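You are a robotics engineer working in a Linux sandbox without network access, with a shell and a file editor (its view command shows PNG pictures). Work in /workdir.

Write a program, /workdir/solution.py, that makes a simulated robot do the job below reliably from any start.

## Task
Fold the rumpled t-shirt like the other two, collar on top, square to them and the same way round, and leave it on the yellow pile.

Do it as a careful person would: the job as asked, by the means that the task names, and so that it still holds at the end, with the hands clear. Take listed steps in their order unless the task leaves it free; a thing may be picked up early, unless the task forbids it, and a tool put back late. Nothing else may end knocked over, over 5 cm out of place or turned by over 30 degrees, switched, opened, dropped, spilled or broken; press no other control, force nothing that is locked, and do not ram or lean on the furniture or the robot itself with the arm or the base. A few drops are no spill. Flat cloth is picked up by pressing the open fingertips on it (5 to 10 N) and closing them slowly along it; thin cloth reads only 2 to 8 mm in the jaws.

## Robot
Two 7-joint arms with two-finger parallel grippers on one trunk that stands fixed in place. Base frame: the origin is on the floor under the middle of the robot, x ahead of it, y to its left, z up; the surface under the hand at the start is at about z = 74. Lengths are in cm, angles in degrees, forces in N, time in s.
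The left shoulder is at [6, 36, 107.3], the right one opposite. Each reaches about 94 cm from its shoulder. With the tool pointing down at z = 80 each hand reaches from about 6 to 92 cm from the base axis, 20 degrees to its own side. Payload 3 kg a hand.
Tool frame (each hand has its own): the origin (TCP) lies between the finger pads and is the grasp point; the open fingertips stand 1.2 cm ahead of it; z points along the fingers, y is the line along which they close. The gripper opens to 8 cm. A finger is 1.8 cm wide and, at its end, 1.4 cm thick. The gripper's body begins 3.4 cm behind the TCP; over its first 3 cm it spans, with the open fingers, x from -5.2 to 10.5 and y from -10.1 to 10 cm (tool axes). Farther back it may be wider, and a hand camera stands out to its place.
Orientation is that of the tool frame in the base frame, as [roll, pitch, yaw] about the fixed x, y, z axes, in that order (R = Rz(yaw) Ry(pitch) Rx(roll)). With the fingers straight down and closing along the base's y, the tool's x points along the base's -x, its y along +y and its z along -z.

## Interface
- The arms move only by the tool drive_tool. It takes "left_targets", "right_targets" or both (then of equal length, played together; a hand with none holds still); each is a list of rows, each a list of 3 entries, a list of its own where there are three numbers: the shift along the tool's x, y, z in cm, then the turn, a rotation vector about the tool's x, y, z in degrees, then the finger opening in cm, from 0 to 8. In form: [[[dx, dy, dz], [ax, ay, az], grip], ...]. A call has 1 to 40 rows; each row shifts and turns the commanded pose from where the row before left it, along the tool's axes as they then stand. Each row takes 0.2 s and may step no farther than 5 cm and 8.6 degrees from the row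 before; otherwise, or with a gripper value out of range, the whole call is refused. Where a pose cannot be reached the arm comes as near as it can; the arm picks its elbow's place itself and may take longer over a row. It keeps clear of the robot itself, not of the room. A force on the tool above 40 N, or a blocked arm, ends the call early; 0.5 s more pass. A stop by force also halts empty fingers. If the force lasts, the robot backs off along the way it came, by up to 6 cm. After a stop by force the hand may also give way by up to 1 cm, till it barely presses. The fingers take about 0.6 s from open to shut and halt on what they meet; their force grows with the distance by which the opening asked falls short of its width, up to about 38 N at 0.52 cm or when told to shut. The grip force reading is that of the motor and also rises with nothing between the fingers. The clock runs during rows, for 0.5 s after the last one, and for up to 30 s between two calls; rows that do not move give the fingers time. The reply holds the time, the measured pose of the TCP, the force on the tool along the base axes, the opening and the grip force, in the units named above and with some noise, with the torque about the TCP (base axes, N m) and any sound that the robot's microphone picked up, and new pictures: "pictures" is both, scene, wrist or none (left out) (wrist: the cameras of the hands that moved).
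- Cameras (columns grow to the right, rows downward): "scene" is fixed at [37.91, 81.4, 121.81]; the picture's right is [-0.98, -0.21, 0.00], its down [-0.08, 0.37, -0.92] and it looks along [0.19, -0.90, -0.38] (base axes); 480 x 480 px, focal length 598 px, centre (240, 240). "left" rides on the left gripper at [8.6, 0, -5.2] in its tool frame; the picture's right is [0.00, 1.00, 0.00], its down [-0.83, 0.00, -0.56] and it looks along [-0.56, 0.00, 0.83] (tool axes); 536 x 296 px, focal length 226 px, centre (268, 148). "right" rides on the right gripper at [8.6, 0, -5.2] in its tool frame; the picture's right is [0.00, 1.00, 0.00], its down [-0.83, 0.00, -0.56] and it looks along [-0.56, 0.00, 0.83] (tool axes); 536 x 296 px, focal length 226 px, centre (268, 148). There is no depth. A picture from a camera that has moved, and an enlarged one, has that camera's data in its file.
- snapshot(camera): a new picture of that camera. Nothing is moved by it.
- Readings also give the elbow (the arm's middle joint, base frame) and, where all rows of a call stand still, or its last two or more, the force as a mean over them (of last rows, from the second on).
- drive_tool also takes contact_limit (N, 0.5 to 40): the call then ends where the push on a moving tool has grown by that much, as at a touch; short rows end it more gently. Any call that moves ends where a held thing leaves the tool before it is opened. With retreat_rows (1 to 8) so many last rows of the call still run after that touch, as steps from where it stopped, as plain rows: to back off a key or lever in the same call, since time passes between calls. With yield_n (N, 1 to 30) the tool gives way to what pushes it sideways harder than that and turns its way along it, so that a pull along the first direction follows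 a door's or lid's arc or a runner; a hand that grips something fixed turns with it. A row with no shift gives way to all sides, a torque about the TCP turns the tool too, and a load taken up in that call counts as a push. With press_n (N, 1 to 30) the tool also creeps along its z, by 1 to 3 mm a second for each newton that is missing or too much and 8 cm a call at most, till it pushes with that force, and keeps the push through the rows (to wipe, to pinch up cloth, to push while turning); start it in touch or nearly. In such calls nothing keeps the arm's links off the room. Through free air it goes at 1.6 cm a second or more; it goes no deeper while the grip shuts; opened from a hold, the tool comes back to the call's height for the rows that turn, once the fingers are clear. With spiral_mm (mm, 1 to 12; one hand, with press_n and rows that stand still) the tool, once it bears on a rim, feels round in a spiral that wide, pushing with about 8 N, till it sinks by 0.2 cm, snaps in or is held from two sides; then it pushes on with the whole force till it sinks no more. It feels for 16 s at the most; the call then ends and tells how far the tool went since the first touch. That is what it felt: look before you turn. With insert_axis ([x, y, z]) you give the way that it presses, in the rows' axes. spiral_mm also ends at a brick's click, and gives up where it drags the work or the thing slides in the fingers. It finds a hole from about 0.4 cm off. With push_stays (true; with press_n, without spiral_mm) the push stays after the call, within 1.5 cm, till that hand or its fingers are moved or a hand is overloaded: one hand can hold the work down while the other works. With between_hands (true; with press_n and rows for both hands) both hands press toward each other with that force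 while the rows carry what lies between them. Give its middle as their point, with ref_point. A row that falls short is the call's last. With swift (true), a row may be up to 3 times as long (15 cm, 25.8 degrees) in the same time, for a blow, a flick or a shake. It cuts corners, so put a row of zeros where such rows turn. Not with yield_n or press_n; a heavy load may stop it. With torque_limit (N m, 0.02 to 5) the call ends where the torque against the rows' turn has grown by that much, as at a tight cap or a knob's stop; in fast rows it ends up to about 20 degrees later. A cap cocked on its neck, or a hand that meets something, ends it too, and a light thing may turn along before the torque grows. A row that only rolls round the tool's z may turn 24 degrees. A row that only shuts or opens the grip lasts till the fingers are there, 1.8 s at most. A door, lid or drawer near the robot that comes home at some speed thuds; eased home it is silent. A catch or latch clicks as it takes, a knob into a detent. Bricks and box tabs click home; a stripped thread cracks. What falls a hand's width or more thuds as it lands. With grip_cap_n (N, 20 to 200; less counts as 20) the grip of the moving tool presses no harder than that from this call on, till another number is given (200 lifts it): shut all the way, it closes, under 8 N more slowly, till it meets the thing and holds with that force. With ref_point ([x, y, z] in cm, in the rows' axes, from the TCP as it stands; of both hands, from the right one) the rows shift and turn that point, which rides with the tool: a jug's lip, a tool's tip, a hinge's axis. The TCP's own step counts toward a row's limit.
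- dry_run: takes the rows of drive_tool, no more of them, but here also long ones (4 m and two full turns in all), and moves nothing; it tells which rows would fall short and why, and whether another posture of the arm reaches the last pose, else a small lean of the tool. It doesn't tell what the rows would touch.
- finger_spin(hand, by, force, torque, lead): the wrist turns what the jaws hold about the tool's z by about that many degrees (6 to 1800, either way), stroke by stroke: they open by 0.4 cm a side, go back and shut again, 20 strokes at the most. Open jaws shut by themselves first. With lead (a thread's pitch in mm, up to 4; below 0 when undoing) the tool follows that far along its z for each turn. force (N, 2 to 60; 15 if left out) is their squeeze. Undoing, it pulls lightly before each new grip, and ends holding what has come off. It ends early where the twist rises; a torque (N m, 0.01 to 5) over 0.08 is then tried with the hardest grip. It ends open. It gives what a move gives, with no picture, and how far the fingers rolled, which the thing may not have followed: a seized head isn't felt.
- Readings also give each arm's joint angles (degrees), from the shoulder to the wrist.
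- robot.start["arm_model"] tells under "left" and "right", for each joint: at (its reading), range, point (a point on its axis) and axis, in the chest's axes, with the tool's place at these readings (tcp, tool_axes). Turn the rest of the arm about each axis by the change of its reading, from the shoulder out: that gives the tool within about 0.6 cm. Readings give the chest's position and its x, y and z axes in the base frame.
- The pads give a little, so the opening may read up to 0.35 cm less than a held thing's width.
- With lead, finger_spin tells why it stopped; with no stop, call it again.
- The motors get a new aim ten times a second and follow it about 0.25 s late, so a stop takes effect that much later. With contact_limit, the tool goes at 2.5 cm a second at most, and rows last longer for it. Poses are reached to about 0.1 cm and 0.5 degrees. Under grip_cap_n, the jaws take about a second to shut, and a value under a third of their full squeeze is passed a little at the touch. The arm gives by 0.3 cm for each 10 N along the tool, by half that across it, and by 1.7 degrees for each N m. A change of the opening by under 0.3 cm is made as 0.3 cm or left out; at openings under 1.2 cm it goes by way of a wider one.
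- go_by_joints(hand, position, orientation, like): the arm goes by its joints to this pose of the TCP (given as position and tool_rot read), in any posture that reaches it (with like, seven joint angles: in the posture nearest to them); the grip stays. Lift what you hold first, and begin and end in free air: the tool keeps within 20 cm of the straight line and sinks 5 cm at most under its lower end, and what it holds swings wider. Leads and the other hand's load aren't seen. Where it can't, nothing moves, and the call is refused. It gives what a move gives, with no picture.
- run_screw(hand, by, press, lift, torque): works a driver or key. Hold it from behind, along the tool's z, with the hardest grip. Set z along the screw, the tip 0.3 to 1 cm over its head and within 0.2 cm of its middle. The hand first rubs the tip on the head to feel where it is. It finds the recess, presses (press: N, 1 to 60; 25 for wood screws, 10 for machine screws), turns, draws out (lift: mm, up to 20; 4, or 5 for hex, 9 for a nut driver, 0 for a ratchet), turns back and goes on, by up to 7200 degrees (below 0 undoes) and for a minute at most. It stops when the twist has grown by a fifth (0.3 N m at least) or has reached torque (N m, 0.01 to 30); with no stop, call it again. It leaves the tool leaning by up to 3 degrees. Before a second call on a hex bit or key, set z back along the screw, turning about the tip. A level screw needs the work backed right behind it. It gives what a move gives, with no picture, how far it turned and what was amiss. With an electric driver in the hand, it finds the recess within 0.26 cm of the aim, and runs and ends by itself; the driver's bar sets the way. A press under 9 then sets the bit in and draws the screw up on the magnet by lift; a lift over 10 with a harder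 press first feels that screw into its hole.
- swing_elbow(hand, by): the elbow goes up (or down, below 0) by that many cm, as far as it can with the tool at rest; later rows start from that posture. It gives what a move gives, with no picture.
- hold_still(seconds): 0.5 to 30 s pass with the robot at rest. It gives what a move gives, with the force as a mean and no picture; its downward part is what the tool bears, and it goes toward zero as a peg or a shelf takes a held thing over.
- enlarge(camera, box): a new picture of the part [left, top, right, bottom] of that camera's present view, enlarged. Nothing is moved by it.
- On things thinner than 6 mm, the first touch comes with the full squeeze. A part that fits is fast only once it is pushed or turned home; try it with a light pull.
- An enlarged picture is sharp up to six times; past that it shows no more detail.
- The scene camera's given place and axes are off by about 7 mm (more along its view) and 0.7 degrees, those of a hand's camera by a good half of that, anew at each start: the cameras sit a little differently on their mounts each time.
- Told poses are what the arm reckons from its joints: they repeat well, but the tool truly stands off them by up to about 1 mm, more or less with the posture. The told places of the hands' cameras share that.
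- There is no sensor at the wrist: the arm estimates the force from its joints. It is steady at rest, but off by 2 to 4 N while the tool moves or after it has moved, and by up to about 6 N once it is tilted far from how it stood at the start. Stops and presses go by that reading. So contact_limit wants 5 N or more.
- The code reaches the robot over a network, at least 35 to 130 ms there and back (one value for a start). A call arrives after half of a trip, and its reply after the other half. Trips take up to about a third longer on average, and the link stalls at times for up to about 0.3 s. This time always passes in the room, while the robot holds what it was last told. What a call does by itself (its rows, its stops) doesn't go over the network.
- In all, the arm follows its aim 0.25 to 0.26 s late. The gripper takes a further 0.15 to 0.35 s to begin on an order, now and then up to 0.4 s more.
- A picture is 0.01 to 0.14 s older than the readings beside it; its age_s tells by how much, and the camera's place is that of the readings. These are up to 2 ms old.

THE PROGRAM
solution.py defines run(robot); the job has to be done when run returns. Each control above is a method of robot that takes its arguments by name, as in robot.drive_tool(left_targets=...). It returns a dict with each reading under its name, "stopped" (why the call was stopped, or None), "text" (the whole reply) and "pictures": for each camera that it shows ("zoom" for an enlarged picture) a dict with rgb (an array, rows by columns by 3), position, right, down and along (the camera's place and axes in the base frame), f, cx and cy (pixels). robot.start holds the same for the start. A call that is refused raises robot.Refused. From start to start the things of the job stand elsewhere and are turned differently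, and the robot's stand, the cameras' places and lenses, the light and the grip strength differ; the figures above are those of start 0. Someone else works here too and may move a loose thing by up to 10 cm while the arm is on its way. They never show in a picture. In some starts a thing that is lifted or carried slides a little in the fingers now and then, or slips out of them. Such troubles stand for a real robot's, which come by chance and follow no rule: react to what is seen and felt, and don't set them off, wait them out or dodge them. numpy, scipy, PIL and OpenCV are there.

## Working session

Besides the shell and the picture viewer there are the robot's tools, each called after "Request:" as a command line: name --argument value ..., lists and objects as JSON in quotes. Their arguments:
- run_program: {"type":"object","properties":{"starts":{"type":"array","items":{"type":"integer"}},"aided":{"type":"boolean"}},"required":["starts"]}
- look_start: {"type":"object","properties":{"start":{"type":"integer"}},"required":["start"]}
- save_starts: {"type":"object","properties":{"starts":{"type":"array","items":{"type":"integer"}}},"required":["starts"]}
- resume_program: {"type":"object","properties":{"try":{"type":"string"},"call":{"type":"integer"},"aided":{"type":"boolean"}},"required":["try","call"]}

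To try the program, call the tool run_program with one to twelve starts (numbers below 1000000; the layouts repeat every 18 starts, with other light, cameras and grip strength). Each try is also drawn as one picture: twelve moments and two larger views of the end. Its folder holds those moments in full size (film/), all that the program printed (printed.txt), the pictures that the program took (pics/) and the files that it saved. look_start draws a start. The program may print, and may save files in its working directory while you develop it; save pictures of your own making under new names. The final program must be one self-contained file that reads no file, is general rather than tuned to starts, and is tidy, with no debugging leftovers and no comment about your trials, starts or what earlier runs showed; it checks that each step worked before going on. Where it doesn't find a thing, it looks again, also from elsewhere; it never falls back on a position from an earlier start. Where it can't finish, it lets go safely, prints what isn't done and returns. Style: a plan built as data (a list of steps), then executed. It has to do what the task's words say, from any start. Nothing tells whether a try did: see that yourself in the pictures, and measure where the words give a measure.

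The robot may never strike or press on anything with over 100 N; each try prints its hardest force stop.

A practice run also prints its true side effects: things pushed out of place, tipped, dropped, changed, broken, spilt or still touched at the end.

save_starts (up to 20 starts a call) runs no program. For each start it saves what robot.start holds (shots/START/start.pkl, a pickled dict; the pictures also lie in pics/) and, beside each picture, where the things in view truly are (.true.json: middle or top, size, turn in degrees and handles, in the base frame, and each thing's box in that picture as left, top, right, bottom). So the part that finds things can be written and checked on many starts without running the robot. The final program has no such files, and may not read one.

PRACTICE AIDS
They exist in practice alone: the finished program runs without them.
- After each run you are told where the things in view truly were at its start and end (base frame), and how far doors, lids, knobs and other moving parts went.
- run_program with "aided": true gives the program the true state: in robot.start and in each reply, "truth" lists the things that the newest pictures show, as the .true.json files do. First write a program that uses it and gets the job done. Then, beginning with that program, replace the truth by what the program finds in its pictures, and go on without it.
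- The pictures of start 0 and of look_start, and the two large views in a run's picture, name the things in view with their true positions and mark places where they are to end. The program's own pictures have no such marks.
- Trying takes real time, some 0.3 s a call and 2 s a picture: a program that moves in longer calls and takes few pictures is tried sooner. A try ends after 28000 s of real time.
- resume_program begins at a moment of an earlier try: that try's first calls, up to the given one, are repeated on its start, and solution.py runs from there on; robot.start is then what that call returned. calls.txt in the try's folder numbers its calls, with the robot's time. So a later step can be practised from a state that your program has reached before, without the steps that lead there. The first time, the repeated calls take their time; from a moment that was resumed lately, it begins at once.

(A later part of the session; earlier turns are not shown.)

```bash
cd /workdir && cat src/c_job.py
```

```text
# ---------------------------------------------------------------- the job

PILE_TOP = 4.2    # height of the pile
SPLAY = 9         # hands that work close together lean apart by this angle
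DIAGONAL = 48.0   # a shirt that hangs longer than this is held by a hem corner and a cuff
CORNER = 2.0      # the shirt is held this far from its sides
BULGE = 0.65      # a fold stands out this far beyond its line
HIGH_REACH = 92.0  # from a shoulder to the leaning fingers, at the height of the shoulder
LOW_REACH = 86.0   # the same just over the pile


class Job:
    def __init__(self, robot):
        self.arms = Arms(robot)
        self.pile = self.pile_size = self.pile_home = None

    # ---- looking

    def table_view(self, view, height, cell=0.2, around=None, radius=16):
        """A picture as a map of the table: grid, colours, cloth, and the cells of the table top that are in view."""
        low, high = vec(self.near - 3, self.right + 1), vec(self.near + 68, self.left + 3)
        if around is not None:
            low, high = np.maximum(low, around - radius), np.minimum(high, around + radius)
        grid = Grid(low, high, cell)
        rgb, seen = view.rectify(grid.xy, TABLE + height)
        seen &= (grid.xy[..., 0] > self.near + 0.5) & (grid.xy[..., 1] < self.left - 0.5)
        return grid, rgb, cloth_mask(rgb, seen), seen

    def shirt_in(self, view, height=0.5, **where):
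        """The cloth in a picture that is not the pile."""
        grid, rgb, cloth, seen = self.table_view(view, height, **where)
        pile = self.pile.world(corners(self.pile_size + 2.5))
        shade = [view.origin[:2] + (pile - view.origin[:2]) * (view.origin[2] - TABLE - height) / (view.origin[2] - TABLE - z)
                 for z in (0, PILE_TOP)]
        seen &= ~grid.fill(cv2.convexHull(np.float32(np.vstack(shade)))[:, 0])
        blobs = grid.blobs(cloth & seen)
        if not blobs:
            raise Undone("the shirt is not in view")
        return Sight(grid, rgb, blobs[0], seen)

    def pile_distance(self, points):
        return (np.abs(self.pile.local(points)) - self.pile_size / 2).max(-1)

    def survey(self):
        """Finds the edges of the table, the pile and the shirt, from further places if one of them does not show."""
        self.return_pile()
        for x, y in ((42, 25), (38, 42), (47, 14)):
            self.withdraw({h: (vec(x, y * SIDE[h], TABLE + 50), tool(0, -18), OPEN) for h in HANDS})
            views = [self.arms.look(h) for h in HANDS]
            self.near, self.right, self.left = table_edges(views)
            (grid, _, left, seen_left), (_, _, right, seen_right) = (self.table_view(view, 3.0, 0.3) for view in views)
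            cloth = np.where(seen_left & ((grid.xy[..., 1] > 0) | ~seen_right), left, right)
            bare = self.tell_pile([grid.xy[blob] for blob in grid.blobs(cloth, 200)], grid.cell)
            loose = grid.blobs(cloth & (self.pile_distance(grid.xy) > 3), 80) if self.pile else []
            if loose:
                break
        if not self.pile:
            raise Setback("no pile was seen")
        self.middle = grid.xy[loose[0]].mean(0) if loose else self.pile.origin
        edge = self.pile.world(corners(self.pile_size))[:, 1]
        self.away = 1 if min(self.left, 45) - edge.max() > edge.min() - max(self.right, -45) else -1
        self.free = (edge.max(), self.left) if self.away > 0 else (self.right, edge.min())
        if loose and bare:
            self.find_pile()
        self.bench = min((Frame((x, y), 180) for x in np.arange(self.near + 33, self.near + 48) for y in np.arange(*self.free)),
                         key=self.awkwardness)
        log("survey", self.near, self.right, self.left, self.pile.origin, self.pile.angle, self.pile_size, self.middle, "bench", self.bench.origin)  #D

    def tell_pile(self, pieces, cell):
        """Takes a square piece of cloth for the pile, near its former place if it had one; returns whether there is one."""
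        for points in pieces:
            frame, size = rectangle(points)
            known = self.pile and norm(frame.origin - self.pile.origin) < 15 and np.abs(size - self.pile_size).max() < 2.5
            if len(points) * cell ** 2 > 0.87 * np.prod(size) and (known or not self.pile):
                self.pile, self.pile_size = frame, size
                return True
        return False

    def look_at_pile(self, height, beside=0):
        """A close picture of the pile, and the places that it covers at that height."""
        view = self.look_down("right" if self.pile.origin[1] < 0 else "left", self.pile.origin + vec(0, beside), 32)
        grid, _, cloth, _ = self.table_view(view, height, 0.15, self.pile.origin, 28)
        log("PILE #%d" % _N[0])  #D
        pieces = [grid.xy[blob] for blob in grid.blobs(cloth, 150)]
        if not pieces:
            raise Undone("the pile is not where it was")
        return view, min(pieces, key=lambda points: norm(points.mean(0) - self.pile.origin))

    def find_pile(self):
        """Measures the bare pile; the x of its frame points to the collar."""
        for beside in (0, 0, 6, -6):
            view, points = self.look_at_pile(3.0, beside)
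            frame, size = rectangle(points)
            moved, self.pile = norm(frame.origin - self.pile.origin), frame
            for end in (frame, Frame(frame.origin, wrap(frame.angle + 180))):
                collar = find_collar(view, end, 3.2)
                if collar is not None and moved < 4 and np.abs(size - self.pile_size).max() < 2.5:
                    self.pile, self.pile_size, self.collar = end, size, collar
                    log("pile", end.origin, end.angle, size, collar)  #D
                    return
        raise Undone("the collar of the pile was not seen")

    def awkwardness(self, frame):
        """How badly a place of the flat shirt suits the table, the pile and the reach of the arms."""
        rim = frame.world(densely(PATTERN, 4))
        faults = [0.6 * (self.near + 2 - rim[:, 0].min()), rim[:, 1].max() + 2 - self.left, self.right + 2 - rim[:, 1].min(),
                  4 - self.pile_distance(rim).min()]
        faults += [norm(frame.world((u, v * SIDE[h])) - shoulder(h)[:2]) - reach for h in HANDS for u, v, reach in ((2.5, -7, 80.5), (31, 23, 81))]
        return np.sum(np.maximum(faults, 0) ** 2) + 0.1 * norm(frame.origin - vec(74, 0))

    def spot(self, margin):
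        """The y nearest to the robot's middle that has this much free table on both sides."""
        low, high = self.free[0] + margin, self.free[1] - margin
        return float(np.clip(0, low, high)) if low < high else (low + high) / 2

    def aside(self, hand):
        """A way point out of the other hand's way."""
        return vec(61, self.spot(20) + 40 * SIDE[hand], TABLE + 21), tool(), OPEN

    def withdraw(self, goals):
        """Draws the empty hands apart, back and up, and then to {hand: way point}."""
        arms, paths = self.arms, {}
        for hand, goal in goals.items():
            x, y, z = arms.position(hand)
            clear = vec(min(x - 3, 58), y + 10 * SIDE[hand], max(z, TABLE + 22))
            paths[hand] = [(clear, reaching(hand, clear, arms.rotation(hand)), OPEN), goal] if z < TABLE + 30 else [(None,), goal]
        arms.travel(**paths)
        arms.unwind()

    def look_down(self, hand, point, height):
        """Takes a picture from over a point of the table."""
        place = vec(min(point[0] - 8, self.near + 18, 52), point[1], TABLE + height)
        self.withdraw({hand: (place, reaching(hand, place, tool(0, -16)), OPEN), OTHER[hand]: self.aside(OTHER[hand])})
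        return self.arms.look(hand)

    def overview(self, thickness=0.5, height=47):
        """Looks at the shirt with the hand on whose side it lies."""
        sight = self.shirt_in(self.look_down("left" if self.middle[1] > -5 else "right", self.middle, height), thickness)
        self.middle = sight.points.mean(0)
        log("SHOW #%d" % _N[0], self.arms.state["clock"]); save(self, "job%03d" % _N[0])  #D
        return sight

    # ---- holding

    def hover(self, grips, opening, height):
        """Brings the open fingers down to a height over {hand: (point, yaw)}."""
        paths = {}
        close = len(grips) == 2 and norm(grips["left"][0] - grips["right"][0]) < 20
        for hand, (point, yaw) in grips.items():
            rotation, short = pinching(hand, point, yaw, SPLAY * close)
            if short > 0.8:
                raise Undone("the shirt lies out of reach")
            paths[hand] = [(*fingers_at(point, height + above, rotation), opening) for above in (13, 5, 0)]
        self.arms.travel(**paths)

    def pinch(self, grips, height=1.5):
        """Pinches the cloth at {hand: (point, yaw)}."""
        self.hover(grips, JAWS, height)
        self.close_on_cloth({h: vec(0, 0) for h in grips}, JAWS, height)
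        self.tighten(*grips)

    def aim(self, hand, point, way, yaw):
        """A grip on an edge, twisted as far as the reach needs it."""
        twist = min((0, 10, -10, 20, -20, 30, -30), key=lambda twist: max(0, pinching(hand, point + way, yaw + twist)[1]))
        return point, heading(bearing(way) + twist), yaw + twist

    def pinch_edges(self, grips, bite, opening=4.0, height=1.5, corner=False, floor=0.0, dip=False):
        """Pinches up that much cloth at {hand: (point of an edge, way into the cloth, yaw)}; returns where it is held."""
        arms = self.arms
        inset = bite - opening / 2
        self.hover({h: (point + inset * way, yaw) for h, (point, way, yaw) in grips.items()}, opening, floor + height + 1)
        edges = {}
        for hand, (point, way, yaw) in grips.items():
            view = arms.look(hand)
            log("PEEK #%d" % _N[0], hand)  #D
            if corner:
                inward = heading(yaw)
                point = edge_near(view, point + 3 * way - CORNER * inward, inward) - 3 * way + CORNER * inward
            edges[hand] = edge_near(view, point, way)
        log("edge shift", [edges[h] - grips[h][0] for h in grips])  #D
        arms.go(**{h: fingers_at(edges[h] + inset * grips[h][1], floor + height, arms.rotation(h)) for h in grips})
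        self.close_on_cloth({h: grips[h][1] for h in grips}, opening, height, floor, dip)
        return {h: edges[h] + bite * grips[h][1] for h in grips}

    def close_on_cloth(self, ways, opening, height, floor=0.0, dip=False):
        """Presses the open fingers on the cloth and shuts them slowly; the one that a hand's way points to stays put."""
        arms = self.arms
        for hand in ways:
            below = arms.position(hand) - vec(0, 0, height + 1.0)
            if not arms.move(speed=2.5, options={"contact_limit": 5}, **{hand: (below,)}):
                raise Setback("the fingers met nothing")
        note(self, "touch")  #D
        widths = np.r_[opening, np.linspace(opening, 1.2, 5)[1:], 0, 0, 0]
        paths = {}
        for hand, way in ways.items():
            position, rotation = arms.position(hand), arms.rotation(hand)
            ends = position + rotation.apply([[0.9, 0, FINGERTIP], [-0.9, 0, FINGERTIP]])
            clear = ends[:, 2].min() - TABLE - floor - 0.14
            slope = np.clip((clear - 0.25) / (opening + 1.4), 0, 0.15) * dip
            rotation = Rotation.from_rotvec(-vec(across(way), 0) * slope) * rotation
            press = position + vec(-way * slope * FINGERTIP, -min(0.2, clear) - slope * opening / 2)
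            follow = press + np.outer(opening - np.r_[opening, widths[:-1]], vec(way, slope)) / 2
            sway = rotation.apply([0.06, 0, 0])
            paths[hand] = [(follow[i] + sway * (-1) ** i, rotation, width) for i, width in enumerate(widths)]
            paths[hand].append((follow[-1] + vec(0, 0, 1.5),))
        arms.go(spin=25.0, **paths)
        self.check_hold(*ways)

    def tighten(self, *hands):
        """Shuts again the fingers that came to rest with little force."""
        loose = [h for h in hands if self.arms.state[h + "_finger_force"] < 10]
        if loose:
            self.arms.go(**{h: [(None, None, self.arms.width(h) + 0.01), (None, None, 0.0)] for h in loose})
            self.check_hold(*hands)

    def check_hold(self, *hands):
        note(self, "hold")  #D
        for hand in hands:
            if not self.arms.holds(hand):
                raise Setback(f"the {hand} hand does not hold the shirt")

    def let_go(self, *hands, opening=4.0, sweep=(0, 0)):
        """Opens the fingers, wipes the pleat that they held over to one side and lifts them."""
        arms = self.arms
        arms.go(**{h: (None, None, opening) for h in hands})
        places = {h: [arms.position(h) + vec(sweep, rise) for rise in (0, 4.5, 9)] for h in hands}
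        arms.move(**{h: [(place, reaching(h, place, arms.rotation(h))) for place in places[h]] for h in hands})

    def put_down(self):
        """Leaves whatever the hands hold on the table and lifts them off it."""
        arms = self.arms
        for hand in HANDS:
            if arms.holds(hand) and arms.position(hand)[2] > TABLE + 12:
                self.middle = vec(self.near + 24, self.spot(20))
                point = self.middle + vec(0, 10 * SIDE[hand])
                arms.move(**{hand: [(vec(point, min(arms.position(hand)[2], TABLE + 30)),), (vec(point, TABLE + 10),)]})
        for hand in HANDS:
            arms.move(**{hand: (arms.position(hand) + vec(0, 0, 0.5),)})
        arms.move(**{h: (None, None, 5.0) for h in HANDS})
        for hand in HANDS:
            if arms.position(hand)[2] < TABLE + 15:
                arms.move(**{hand: (arms.position(hand) + vec(-2, 0, 10),)})

    # ---- spreading the shirt

    def spread(self):
        """Hangs the shirt from one lowest point after another, till it has two opposite ends, and draws it on to the table."""
        holder = self.pick_up()
        for turn in range(3):
            length = self.take_lowest_point(holder)
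            if turn == 2 or (turn == 1 and length > DIAGONAL):
                break
            self.arms.go(**{holder: (None, None, OPEN)})
            self.arms.travel(**{holder: (self.arms.position(holder) + vec(0, 8 * SIDE[holder], 10),)})
            holder = OTHER[holder]
        self.lay_out(length - 1.5)

    def pick_up(self):
        """Pinches the shirt well inside its outline, or lifts it off the pile; returns the hand that did."""
        hand = "left" if self.middle[1] > -12 else "right"
        on_pile = self.pile_distance(self.middle) < 0
        if on_pile:
            point, height = self.middle, PILE_TOP + 6.0
        else:
            sight = self.shirt_in(self.look_down(hand, self.middle, 34), 2.0)
            log("SHOW #%d" % _N[0], "pick")  #D
            self.middle = sight.points.mean(0)
            inner = sight.grid.xy[sight.depths > min(3.5, sight.depths.max() - 0.3)]
            point, height = inner[np.argmin(np.linalg.norm(inner - shoulder(hand)[:2], axis=1))], 4.0
        self.pinch({hand: (point, bearing(point - shoulder(hand)[:2]))}, height)
< truncated lines 272-374 >
... h in HANDS}
        tracks = [(drops[h] + along, mirror * beside[h]) for h in HANDS for along in range(-12, 5, 2)]
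        while self.pile_distance(frame.world(tracks)).min() < 5:
            frame.origin[1] += 0.5 * self.away

        def place(hand, along):
            return frame.world((along, mirror * beside[hand])), facing - 90 * SIDE[hand]

        first = -5 if turn else max(-8, 26 - frame.origin[0])
        self.swing({h: (*place(h, first), drops[h] + 4) for h in HANDS})
        arms.go(**{h: [carrying(h, *place(h, along), height)
                       for along, height in ((first + 2, drops[h] - 1), (drops[h] - 7, 5), (drops[h], 1.5))] for h in HANDS})
        self.middle = frame.world((np.ptp(PATTERN @ up) / 2, mirror * np.mean(list(beside.values()))))
        self.check_hold(*HANDS)
        self.let_go(*HANDS, sweep=frame.axes[0] * 2.5)

    def swing(self, goals, speed=32.0, splay=0):
        """Lifts the hands to {hand: (point, yaw, height)}, turning them round each other."""
        arms = self.arms
        starts = {h: (arms.position(h)[:2], yaw_of(h, arms.position(h), arms.rotation(h)), arms.position(h)[2] - TABLE) for h in HANDS}
        ends = []
        for holds in (starts, goals):
            line = holds["left"][0] - holds["right"][0]
            ends.append(vec(holds["right"][0] + line / 2, wrap(bearing(line) - 90), norm(line)))
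        paths = {h: [] for h in HANDS}
        for share, rise in ((0.08, 0.3), (0.3, 0.6), (0.55, 0.8), (0.8, 0.95), (1, 1)):
            x, y, turn, gap = ends[0] + (ends[1] - ends[0]) * share
            for h in HANDS:
                point = vec(x, y) + heading(turn + 90) * gap / 2 * SIDE[h]
                yaw = starts[h][1] + (goals[h][1] - starts[h][1]) * share
                paths[h].append(carrying(h, point, yaw, starts[h][2] + (goals[h][2] - starts[h][2]) * rise, heading(yaw) * splay))
        arms.go(speed=speed, spin=70.0, **paths)
        arms.raise_elbows()
        self.check_hold(*HANDS)

    # ---- folding

    def fold_over(self, held, line, height, raised=None):
        """Carries what the fingers hold at {hand: point} in an arc over a line, along the x of the line's frame."""
        arms, paths = self.arms, {h: [] for h in held}
        for hand, point in held.items():
            behind, beside = line.local(point)
            yaw = yaw_of(hand, arms.position(hand), arms.rotation(hand))
            for angle in np.linspace(105 if hand == raised else 30, 180, 7):
                cos, sin = heading(angle)
                lean = line.axes[0] * (-32 - 14 * cos if hand == raised else 15 * min(0, cos))
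                lean += heading(yaw) * SPLAY * (raised is None)
                paths[hand].append(carrying(hand, line.world((behind * cos - angle / 180, beside)), yaw, height - 0.85 * behind * sin, lean))
        arms.go(speed=16.0, **paths)
        self.check_hold(*held)
        self.let_go(*held, sweep=line.axes[0] * 3.0)

    def fold_side(self, side, line, height):
        """Folds one side over a line.  The hand from across takes the sleeve and raises it out of the other arm's way,
        then that takes the hem corner."""
        arms, sight = self.arms, self.sight
        points = self.shirt.local(sight.points[sight.grid.sample(sight.clearance, sight.points) > 0.3]) * (1, side)
        hem = np.percentile(points[(points[:, 1] > 10) & (points[:, 0] < 8), 0], 1) + 1.8
        sleeve = points[(points[:, 0] > 24) & (self.shirt.world(points * (1, side))[:, 0] > self.near + 2.5)]
        cuff = sleeve[np.argmax(sleeve[:, 1]), 0] - 0.3
        hem, cuff = (self.shirt.world((u, side * points[np.abs(points[:, 0] - u) < 0.3, 1].max())) for u in (hem, cuff))
        near, far = HANDS[::side]
        ahead, way = wrap(self.shirt.angle - 180), line.axes[0]
        log("fold side", side, hem, cuff)  #D
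        wait = vec(57, cuff[1] + 35 * SIDE[far], TABLE + 18)
        arms.travel(**{far: (wait, tool(-100 * SIDE[far]), 4.0)})
        grip = self.aim(near, cuff, way, ahead)
        held = self.pinch_edges({near: grip}, 2.5)
        behind, beside = line.local(held[near])
        arms.go(speed=16.0, **{near: [carrying(near, line.world((behind * share, beside)), ahead, -behind * rise, -way * lean)
                                      for share, rise, lean in ((0.8, 0.35, 10), (0.05, 0.65, 32))]})
        self.pinch_edges({far: self.aim(far, hem, way, ahead - 180 * SIDE[far])}, 2.5)
        self.fold_over({**held, far: hem + 2.5 * way}, line, height, raised=near)

    def fold_first_side(self):
        self.first = 1 if self.shirt.local(self.pile.origin)[1] > 0 else -1
        self.half_width = self.pile_size[1] / 2 - 0.2
        line = Frame(self.shirt.world((0, self.first * (self.half_width - BULGE))), self.shirt.angle - 90 * self.first)
        self.fold_side(self.first, line, 1.4)

    def check_first_side(self):
        """Checks that the first fold is straight, and draws the line for the second one parallel to it."""
        self.sight = self.overview()
        u, v = (self.shirt.local(self.sight.points) * (1, self.first)).T
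        along = np.arange(3, 34, 3)
        excess = np.array([v[np.abs(u - a) < 1].max(initial=0) for a in along]) - self.half_width
        slope, start = np.polyfit(along, excess, 1)
        log("first fold", excess, "other side", v[(u > 3) & (u < 20)].min(initial=0))  #D
        if np.abs(excess).max() > 2.2 or np.abs(excess - start - slope * along).max() > 1.2 or v[u < 20].min() > -12:
            raise Undone("the first side is not folded straight")
        offset = BULGE - self.half_width + (start + slope * along[-1]) / 2
        self.line = Frame(self.shirt.world((along[-1], self.first * offset)), self.shirt.angle + self.first * (90 + bearing((1, slope))))

    def fold_second_side(self):
        self.fold_side(-self.first, self.line, 1.7)

    def measure(self, thickness, shortest, longest, slack):
        """Checks the size of the folded shirt and that its sides are straight; its frame gets the middle of the far end."""
        sight = self.overview(thickness, 40)
        frame, size = rectangle(sight.points)
        if abs(frame.axes[0][0]) < 0.7:
            frame, size = Frame(frame.origin, wrap(2 * (frame.angle + 90)) / 2), size[::-1]
        points = frame.local(sight.points)
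        rows = [points[np.abs(points[:, 0] - u) < 0.5, 1] for u in np.arange(size[0] / 2 - 2, 4 - size[0] / 2, -1.5)]
        sides = np.array([(row.min(), row.max()) for row in rows])
        right, left = np.median(sides, 0)
        end = np.percentile(points[np.abs(points[:, 1]) < 8, 0], 99.7)
        self.folded, self.width = Frame(frame.world((end, (left + right) / 2)), frame.angle), left - right
        log("measure", frame.angle, size, "width", left - right, "sides", (sides - (right, left)).min(0), (sides - (right, left)).max(0))  #D
        if abs(self.width - self.pile_size[1]) > 2 or np.abs(sides - (right, left)).max() > slack:
            raise Undone("the sides are not folded straight")
        if not min(shortest, self.folded.origin[0] - self.near - 3) < size[0] < longest:
            raise Undone("the folded shirt has not the right length")

    def check_strip(self):
        self.measure(0.6, NECK[0] - 2.5, NECK[0] + 5, 2.5)

    def far_corners(self):
        frame = self.folded
        return {h: self.aim(h, frame.world((0, SIDE[h] * (self.width / 2 - 0.3 - CORNER))), -frame.axes[0], frame.angle - 90 * SIDE[h])
                for h in HANDS}

    def fold_in_half(self):
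        """Folds the hem over to the collar."""
        held = self.pinch_edges(self.far_corners(), 3.0, 4.4, 2.0, corner=True, dip=True)
        line = Frame(self.folded.world((self.pile_size[0] - NECK[0], 0)), self.folded.angle + 180)
        self.middle = line.world((8, 0))
        self.fold_over(held, line, 2.8)

    def check_packet(self):
        self.measure(1.5, self.pile_size[0] - 2, self.pile_size[0] + 3, 1.6)

    # ---- stacking

    def hanging_place(self, shift=0):
        """Where both hands can hang the shirt over the collar of the pile, were that shifted to its left; or None."""

        def reached(along, beside, reach):
            return all(norm(self.pile.world((along, shift + beside + SIDE[h] * self.width * 0.42)) - shoulder(h)[:2]) < reach for h in HANDS)

        best = vec(self.pile_size[0] / 2 - 0.5, 0)
        places = [best + step for step in itertools.product(np.arange(-2, 0.1, 0.5), np.arange(-4, 4.1, 0.5))]
        places = [place for place in places if reached(*place, HIGH_REACH) and reached(2 - best[0], 0, LOW_REACH)]
        return min(places, key=lambda place: norm(place - best), default=None)

    def slide_pile(self, goal, tilt):
        """Pushes the pile toward a point with the open fingers low on one of its sides."""
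        arms, pile = self.arms, self.pile
        hand, way = "right" if pile.origin[1] < 0 else "left", pile.axes[1] * np.sign(pile.local(goal)[1])

        def pose(middle, back, height):
            return *fingers_at(middle - way * (self.pile_size[1] / 2 + 0.8 + back), height, tool(bearing(-way), -tilt)), OPEN

        self.withdraw({hand: pose(pile.origin, 4, 18), OTHER[hand]: self.aside(OTHER[hand])})
        arms.go(**{hand: pose(pile.origin, 4, 0.7)})
        arms.move(options={"contact_limit": 15}, **{hand: [pose(pile.origin, 0, 0.7), pose(goal, 0, 0.7)]})
        pile.origin = goal + (arms.position(hand) - pose(goal, 0, 0.7)[0])[:2]
        arms.go(**{hand: [pose(pile.origin, 4, 1.2), pose(pile.origin, 5, 14)]})

    def fetch_pile(self):
        """Slides the pile toward the middle if it lies beyond the reach of one hand."""
        for _ in range(3):
            self.find_pile()
            shifts = [shift for shift in self.away * np.arange(32) if self.hanging_place(shift) is not None]
            if 0 in shifts:
                return
            if shifts:
                self.pile_home = self.pile.origin if self.pile_home is None else self.pile_home
                self.slide_pile(self.pile.world((0, shifts[0] + self.away)), 0)
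        raise Setback("the hands cannot lay the shirt the way that the pile lies")

    def return_pile(self):
        """Slides a pile that was fetched back to where it lay; the hand leans so as to clear the shirt on top."""
        if self.pile_home is not None:
            self.slide_pile(self.pile_home, 30)
            self.pile.origin = rectangle(self.look_at_pile(PILE_TOP + 1)[1])[0].origin
            if norm(self.pile.origin - self.pile_home) > 3.5:
                raise Setback("the pile is not back in its place")
            self.pile_home = None

    def lay_on_pile(self):
        """Lifts the shirt by its fold, which turns it over, and draws it on to the pile from the collar end."""
        arms, pile, half = self.arms, self.pile, self.pile_size[0] / 2
        along, beside = self.hanging_place()
        held = self.pinch_edges(self.far_corners(), 3.3, 4.6, 3.0, corner=True, dip=True)
        gap, drop = norm(held["left"] - held["right"]), 2 * half - 1.0

        def hold(hand, frame, along, beside, height):
            """Off the middle line the shirt is held aslant, so that its collar stays on that line."""
            point = frame.world((along, beside + SIDE[hand] * gap / 2))
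            return point, frame.angle - 90 * SIDE[hand], height - SIDE[hand] * beside * gap / 2 / drop

        def both(frame, *stations):
            return {h: [carrying(h, *hold(h, frame, *station), -SIDE[h] * SPLAY * frame.axes[1]) for station in stations] for h in HANDS}

        arms.go(**both(Frame((held["left"] + held["right"]) / 2, self.folded.angle), (-2, 0, 10), (-4, 0, drop + 8)))
        self.swing({h: hold(h, pile, along, beside, PILE_TOP + drop + 4) for h in HANDS}, 24.0, SPLAY)
        arms.call("snapshot", camera="scene"); log("PEEK #%d" % _N[0], "hang", along, beside)  #D
        arms.go(speed=15.0, **both(pile, (along, beside, PILE_TOP + drop + 0.5), (along - 2.5, beside * 0.9, PILE_TOP + drop - 2.5),
                                   (6.5 - half, 0, PILE_TOP + 6), (2.6 - half, 0, PILE_TOP + 2.3)))
        self.check_hold(*HANDS)
        self.let_go(*HANDS, opening=4.6, sweep=-2.5 * pile.axes[0])

    def inspect(self):
        """Looks from over both sides whether the shirt lies square on the pile, with its own collar showing."""
        collars, overhangs = [], []
        for side in (1, -1):
            view, points = self.look_at_pile(PILE_TOP + 2, 8 * side)
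            collars.append(find_collar(view, self.pile, PILE_TOP + 2.5))
            beyond = self.pile.local(points) * (-1, side) - self.pile_size / 2
            overhangs += [beyond[:, 1].max(), beyond[beyond[:, 1] > -self.pile_size[1] / 2, 0].max()]
        log("SHOW #%d" % _N[0], "end", "left, near, right, near", np.array(overhangs), collars, self.collar)  #D
        self.arms.call("snapshot", camera="scene"); log("PEEK #%d" % _N[0], "end")  #D
        if PAR.get("no_retry"): return  #D
        if any(collar is None for collar in collars) or collars[0][1] - collars[1][1] > 0.9:
            raise Undone("the collar of the shirt does not show on top")
        if max(overhangs) > 2.3 or np.abs(np.mean(collars, 0) - self.collar).max() > 2.3:
            raise Undone("the shirt does not lie square on the pile")


# (what is to be done, how, the step to go on from if it does not work out)
PLAN = [
    ("find the shirt and the pile", Job.survey, Job.survey),
    ("spread the shirt", Job.spread, Job.spread),
    ("lay it flat, face down", Job.lay_flat, Job.lay_flat),
    ("fold one side in", Job.fold_first_side, Job.lay_flat),
    ("check that fold", Job.check_first_side, Job.check_first_side),
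    ("fold the other side in", Job.fold_second_side, Job.check_first_side),
    ("check the width", Job.check_strip, Job.check_strip),
    ("fold it in half", Job.fold_in_half, Job.check_strip),
    ("check the size", Job.check_packet, Job.check_packet),
    ("have the pile within reach", Job.fetch_pile, Job.check_packet),
    ("lay the shirt on the pile", Job.lay_on_pile, Job.check_packet),
    ("check how it lies", Job.inspect, Job.inspect),
    ("have the pile in its place", Job.return_pile, Job.return_pile),
]
SETBACKS = 14


def carry_out(job, index=0):
    actions = [action for _, action, _ in PLAN]
    setbacks = 0
    while index < len(PLAN):
        name, action, again = PLAN[index]
        log("STEP", name, "#%d" % _N[0], job.arms.state["clock"])  #D
        if job.arms.state["clock"] > PAR["until"] + 130 * (index >= 3): return print("time")  #D
        try:
            action(job)
            index += 1
        except Setback as setback:
            log("SETBACK", "#%d" % _N[0], repr(setback))  #D
            job.put_down()
            setbacks += 1
            if setbacks > SETBACKS:
                print(f"Not done: {', '.join(step[0] for step in PLAN[index:])} ({setback}).")
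                return
            index = 0 if isinstance(setback, Undone) else actions.index(again)
```

Request:
run_program --starts '[0,1,2,3,5,7,8,9,10,11,13,15]' --aided true

```text
start 0: the program ran to its end; ended at 331 s after 187 calls; force stops 0; side effects: none; picture: runs/032_start0/film.png
truly, at the start (base frame, cm): yellow pile top [52.2, -29.4, 78.0], turned -122.0 degrees; yellow t-shirt middle [70.3, 33.3, 76.2], its own corners (two of the hem, then the upper outer ends) [[75.0, 36.3, 74.3], [69.9, 32.7, 74.2], [66.2, 39.0, 74.1], [76.2, 22.5, 74.2]], the middle of its top edge [66.2, 29.2, 74.2], 22% lying open; yellow pile middle [51.5, -29.6, 77.1], turned -121.0 degrees; folded yellow t-shirt middle [52.4, -29.3, 75.0], turned -123.0 degrees
truly, at the end (base frame, cm): yellow t-shirt middle [50.5, -27.7, 79.7], its own corners (two of the hem, then the upper outer ends) [[58.7, -26.4, 78.7], [54.3, -36.2, 79.2], [54.9, -28.5, 80.4], [52.3, -29.6, 79.2]], the middle of its top edge [61.5, -34.2, 78.3], 30% lying open; yellow pile middle [51.5, -29.6, 77.1], turned -121.0 degrees; folded yellow t-shirt middle [52.4, -29.3, 75.0], turned -123.0 degrees
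time

start 1: the program ran to its end; ended at 214 s after 130 calls; force stops 0; side effects: none; picture: runs/032_start1/film.png
truly, at the start (base frame, cm): yellow pile top [55.3, -21.4, 78.0], turned -63.0 degrees; yellow t-shirt middle [68.4, 38.2, 76.2], its own corners (two of the hem, then the upper outer ends) [[72.7, 41.8, 74.3], [68.1, 37.6, 74.2], [63.6, 43.4, 74.1], [75.5, 28.2, 74.2]], the middle of its top edge [64.8, 33.7, 74.2], 22% lying open; yellow pile middle [55.0, -22.1, 77.1], turned -61.0 degrees; folded yellow t-shirt middle [55.7, -21.6, 75.0], turned -64.0 degrees
truly, at the end (base frame, cm): yellow pile top [55.3, -21.4, 78.0], turned -63.0 degrees; yellow t-shirt middle [54.1, -23.0, 79.7], its own corners (two of the hem, then the upper outer ends) [[58.1, -14.0, 78.3], [62.0, -26.4, 79.0], [59.3, -26.0, 80.5], [60.3, -21.1, 79.8]], the middle of its top edge [62.9, -17.4, 78.4], 29% lying open; yellow pile middle [55.0, -22.1, 77.1], turned -61.0 degrees; folded yellow t-shirt middle [55.7, -21.6, 75.0], turned -64.0 degrees

start 2: the program ran to its end; ended at 266 s after 156 calls; force stops 0; side effects: none; picture: runs/032_start2/film.png
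truly, at the start (base frame, cm): yellow pile top [64.1, -37.7, 78.0], turned -59.0 degrees; yellow t-shirt middle [70.8, 23.4, 76.2], its own corners (two of the hem, then the upper outer ends) [[75.8, 25.9, 74.3], [70.4, 22.8, 74.2], [67.3, 29.5, 74.1], [75.6, 12.1, 74.2]], the middle of its top edge [66.3, 19.8, 74.2], 22% lying open; yellow pile middle [64.0, -38.4, 77.1], turned -57.0 degrees; folded yellow t-shirt middle [64.5, -37.8, 75.0], turned -60.0 degrees
truly, at the end (base frame, cm): yellow pile top [64.1, -37.7, 78.0], turned -59.0 degrees; yellow t-shirt middle [61.8, -38.6, 79.6], its own corners (two of the hem, then the upper outer ends) [[64.5, -30.6, 79.1], [72.3, -38.5, 78.6], [63.0, -32.6, 81.0], [63.0, -34.7, 78.8]], the middle of its top edge [71.8, -32.1, 78.3], 28% lying open; yellow pile middle [64.0, -38.4, 77.1], turned -57.0 degrees; folded yellow t-shirt middle [64.5, -37.8, 75.0], turned -60.0 degrees

start 3: the program ran to its end; ended at 152 s after 100 calls; force stops 2, the hardest at 40 N; side effects: smock on the floor; picture: runs/032_start3/film.png
truly, at the start (base frame, cm): yellow pile top [57.1, -65.8, 78.0], turned -65.0 degrees; yellow t-shirt middle [67.7, -5.4, 76.2], its own corners (two of the hem, then the upper outer ends) [[72.1, -2.0, 74.3], [67.4, -6.1, 74.2], [63.2, -0.1, 74.1], [74.5, -15.7, 74.1]], the middle of its top edge [64.0, -9.8, 74.2], 22% lying open
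truly, at the end (base frame, cm): yellow pile top [57.2, -65.8, 78.0], turned -65.0 degrees; yellow t-shirt middle [77.0, 21.3, 2.2], its own corners (two of the hem, then the upper outer ends) [[73.5, 44.1, 0.7], [88.5, 20.6, 2.6], [84.5, 20.0, 0.5], [70.0, 20.6, 3.9]], the middle of its top edge [76.6, 9.3, 2.8], 30% lying open; yellow pile middle [56.9, -66.5, 77.1], turned -63.0 degrees; folded yellow t-shirt middle [57.6, -66.0, 75.0], turned -66.0 degrees
Not done: spread the shirt, lay it flat, face down, fold one side in, check that fold, fold the other side in, check the width, fold it in half, check the size, have the pile within reach, lay the shirt on the pile, check how it lies, have the pile in its place (a move did not arrive: stopped in row 5 (right hand): the force on the tool passed its limit at 40 N (the readings are from after the stop); the commanded pose is now the measured one).

start 5: the program ran to its end; ended at 317 s after 182 calls; force stops 1, the hardest at 50 N; side effects: none; picture: runs/032_start5/film.png
truly, at the start (base frame, cm): yellow pile top [51.8, -33.5, 78.0], turned -86.0 degrees; yellow t-shirt middle [64.2, 20.4, 76.2], its own corners (two of the hem, then the upper outer ends) [[69.6, 21.8, 74.3], [63.7, 20.0, 74.2], [62.2, 27.1, 74.1], [66.4, 8.3, 74.2]], the middle of its top edge [59.1, 17.9, 74.2], 22% lying open; yellow pile middle [51.3, -34.0, 77.1], turned -85.0 degrees; folded yellow t-shirt middle [52.5, -33.2, 75.0], turned -87.0 degrees
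truly, at the end (base frame, cm): yellow pile top [51.8, -33.5, 78.0], turned -86.0 degrees; yellow t-shirt middle [52.5, -18.8, 77.2], its own corners (two of the hem, then the upper outer ends) [[55.9, -21.8, 75.4], [51.2, -24.3, 77.5], [51.9, -22.4, 76.3], [57.5, -21.4, 75.9]], the middle of its top edge [59.9, -31.2, 78.3], 25% lying open; yellow pile middle [51.3, -34.0, 77.1], turned -85.0 degrees; folded yellow t-shirt middle [52.5, -33.2, 75.0], turned -87.0 degrees
time

start 7: the program ran to its end; ended at 212 s after 135 calls; force stops 0; side effects: none; picture: runs/032_start7/film.png
truly, at the start (base frame, cm): yellow pile top [61.6, -19.3, 78.0], turned -67.0 degrees; yellow t-shirt middle [74.5, 48.4, 76.2], its own corners (two of the hem, then the upper outer ends) [[79.4, 51.0, 74.3], [74.1, 47.8, 74.2], [70.9, 54.5, 74.1], [79.4, 37.1, 74.1]], the middle of its top edge [70.1, 44.7, 74.2], 22% lying open; yellow pile middle [61.3, -20.0, 77.1], turned -66.0 degrees; folded yellow t-shirt middle [62.1, -19.3, 75.0], turned -69.0 degrees
truly, at the end (base frame, cm): yellow pile top [61.6, -19.3, 78.0], turned -67.0 degrees; yellow t-shirt middle [61.8, -19.9, 79.9], its own corners (two of the hem, then the upper outer ends) [[66.1, -11.3, 78.3], [69.4, -21.8, 78.3], [63.8, -13.0, 80.1], [67.0, -18.0, 79.0]], the middle of its top edge [73.7, -17.9, 76.3], 27% lying open; yellow pile middle [61.3, -20.0, 77.1], turned -66.0 degrees; folded yellow t-shirt middle [62.1, -19.3, 75.0], turned -69.0 degrees
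time

start 8: the program ran to its end; ended at 220 s after 138 calls; force stops 0; side effects: none; picture: runs/032_start8/film.png
truly, at the start (base frame, cm): yellow pile top [63.7, -21.2, 78.0], turned -82.0 degrees; yellow t-shirt middle [78.3, 34.7, 76.2], its own corners (two of the hem, then the upper outer ends) [[82.3, 38.6, 74.3], [78.1, 34.1, 74.2], [73.2, 39.6, 74.1], [86.2, 25.3, 74.2]], the middle of its top edge [75.1, 29.9, 74.2], 22% lying open; yellow pile middle [63.2, -21.7, 77.1], turned -80.0 degrees; folded yellow t-shirt middle [64.3, -20.5, 75.0], turned -83.0 degrees
truly, at the end (base frame, cm): yellow pile top [63.7, -21.2, 78.0], turned -82.0 degrees; yellow t-shirt middle [70.5, 15.0, 74.9], its own corners (two of the hem, then the upper outer ends) [[56.8, -2.5, 74.2], [73.3, -9.0, 74.4], [61.1, 21.2, 74.2], [62.3, 33.1, 74.3]], the middle of its top edge [76.7, 32.9, 74.2], 54% lying open; yellow pile middle [63.2, -21.7, 77.1], turned -80.0 degrees; folded yellow t-shirt middle [64.3, -20.5, 75.0], turned -83.0 degrees
time

start 9: the program ran to its end; ended at 194 s after 119 calls; force stops 0; side effects: none; picture: runs/032_start9/film.png
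truly, at the start (base frame, cm): yellow pile top [66.2, -30.8, 78.0], turned -87.0 degrees; yellow t-shirt middle [76.0, 33.2, 76.2], its own corners (two of the hem, then the upper outer ends) [[81.3, 34.8, 74.3], [75.5, 32.7, 74.2], [73.6, 39.8, 74.1], [78.7, 21.2, 74.2]], the middle of its top edge [70.9, 30.3, 74.2], 22% lying open; yellow pile middle [65.7, -31.3, 77.1], turned -85.0 degrees; folded yellow t-shirt middle [66.9, -30.6, 75.0], turned -88.0 degrees
truly, at the end (base frame, cm): yellow pile top [66.2, -30.8, 78.0], turned -87.0 degrees; yellow t-shirt middle [60.5, 6.6, 74.4], its own corners (two of the hem, then the upper outer ends) [[80.4, 20.6, 76.8], [80.6, -9.0, 75.8], [47.0, -7.0, 75.8], [47.5, 21.5, 75.6]], the middle of its top edge [40.6, 7.7, 74.2], 87% lying open; yellow pile middle [65.7, -31.3, 77.1], turned -85.0 degrees; folded yellow t-shirt middle [66.9, -30.6, 75.0], turned -88.0 degrees
time

start 10: the program ran to its end; ended at 196 s after 123 calls; force stops 0; side effects: none; picture: runs/032_start10/film.png
truly, at the start (base frame, cm): yellow pile top [58.1, -43.1, 78.0], turned -87.0 degrees; yellow t-shirt middle [67.7, 16.2, 76.2], its own corners (two of the hem, then the upper outer ends) [[73.3, 16.5, 74.3], [67.1, 15.9, 74.2], [67.0, 23.2, 74.1], [67.4, 3.9, 74.2]], the middle of its top edge [62.1, 14.7, 74.2], 22% lying open; yellow pile middle [57.6, -43.6, 77.1], turned -86.0 degrees; folded yellow t-shirt middle [58.9, -43.0, 75.0], turned -89.0 degrees
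truly, at the end (base frame, cm): yellow pile top [58.1, -43.1, 78.0], turned -87.0 degrees; yellow t-shirt middle [57.7, 1.1, 74.6], its own corners (two of the hem, then the upper outer ends) [[50.3, -2.7, 76.5], [63.4, -25.6, 75.1], [40.4, -7.6, 74.1], [64.5, 24.6, 74.8]], the middle of its top edge [47.7, 15.5, 74.2], 61% lying open; yellow pile middle [57.6, -43.6, 77.1], turned -86.0 degrees; folded yellow t-shirt middle [58.9, -43.0, 75.0], turned -89.0 degrees
time

start 11: the program ran to its end; ended at 216 s after 127 calls; force stops 0; side effects: none; picture: runs/032_start11/film.png
truly, at the start (base frame, cm): yellow pile top [67.1, -28.4, 78.0], turned -70.0 degrees; yellow t-shirt middle [81.7, 33.6, 76.2], its own corners (two of the hem, then the upper outer ends) [[86.7, 36.0, 74.3], [81.3, 33.0, 74.2], [78.3, 39.8, 74.1], [86.3, 22.2, 74.1]], the middle of its top edge [77.2, 30.0, 74.2], 22% lying open; yellow pile middle [66.8, -29.0, 77.1], turned -68.0 degrees; folded yellow t-shirt middle [67.6, -28.1, 75.0], turned -71.0 degrees
truly, at the end (base frame, cm): yellow pile top [67.1, -28.4, 78.0], turned -70.0 degrees; yellow t-shirt middle [64.7, -29.4, 79.6], its own corners (two of the hem, then the upper outer ends) [[69.4, -23.4, 78.5], [73.0, -31.6, 78.7], [70.4, -26.5, 80.5], [71.5, -26.3, 79.6]], the middle of its top edge [76.3, -24.0, 78.3], 30% lying open; yellow pile middle [66.7, -29.0, 77.1], turned -68.0 degrees; folded yellow t-shirt middle [67.6, -28.1, 75.0], turned -71.0 degrees

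start 13: the program ran to its end; ended at 242 s after 136 calls; force stops 0; side effects: none; picture: runs/032_start13/film.png
truly, at the start (base frame, cm): yellow pile top [55.9, -35.1, 78.0], turned -87.0 degrees; yellow t-shirt middle [73.8, 32.0, 76.2], its own corners (two of the hem, then the upper outer ends) [[78.5, 35.0, 74.3], [73.4, 31.4, 74.2], [69.7, 37.7, 74.1], [79.7, 21.2, 74.2]], the middle of its top edge [69.7, 27.9, 74.2], 22% lying open; yellow pile middle [55.4, -35.6, 77.1], turned -86.0 degrees; folded yellow t-shirt middle [56.7, -34.9, 75.0], turned -88.0 degrees
truly, at the end (base frame, cm): yellow pile top [55.9, -35.1, 78.0], turned -87.0 degrees; yellow t-shirt middle [62.2, 0.2, 74.9], its own corners (two of the hem, then the upper outer ends) [[83.3, 8.0, 74.4], [81.3, 2.1, 75.6], [49.1, -1.2, 75.0], [50.4, -3.4, 75.4]], the middle of its top edge [42.2, -2.1, 74.2], 53% lying open; yellow pile middle [55.4, -35.6, 77.1], turned -86.0 degrees; folded yellow t-shirt middle [56.7, -34.9, 75.0], turned -88.0 degrees
time

start 15: the program ran to its end; ended at 211 s after 125 calls; force stops 0; side effects: none; picture: runs/032_start15/film.png
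truly, at the start (base frame, cm): yellow pile top [66.1, -33.2, 78.0], turned -99.0 degrees; yellow t-shirt middle [81.4, 20.5, 76.2], its own corners (two of the hem, then the upper outer ends) [[86.7, 22.1, 74.3], [80.9, 20.0, 74.2], [78.9, 27.1, 74.1], [84.2, 8.5, 74.1]], the middle of its top edge [76.3, 17.6, 74.2], 22% lying open; yellow pile middle [65.5, -33.6, 77.1], turned -98.0 degrees; folded yellow t-shirt middle [66.5, -34.0, 75.0], turned -100.0 degrees
truly, at the end (base frame, cm): yellow pile top [66.1, -33.2, 78.0], turned -99.0 degrees; yellow t-shirt middle [70.6, 6.6, 74.7], its own corners (two of the hem, then the upper outer ends) [[68.7, 2.7, 74.2], [78.6, -19.7, 74.2], [51.9, -2.7, 74.7], [76.3, 30.1, 74.8]], the middle of its top edge [61.7, 20.5, 74.2], 59% lying open; yellow pile middle [65.5, -33.6, 77.1], turned -98.0 degrees; folded yellow t-shirt middle [66.5, -34.0, 75.0], turned -100.0 degrees
time
```

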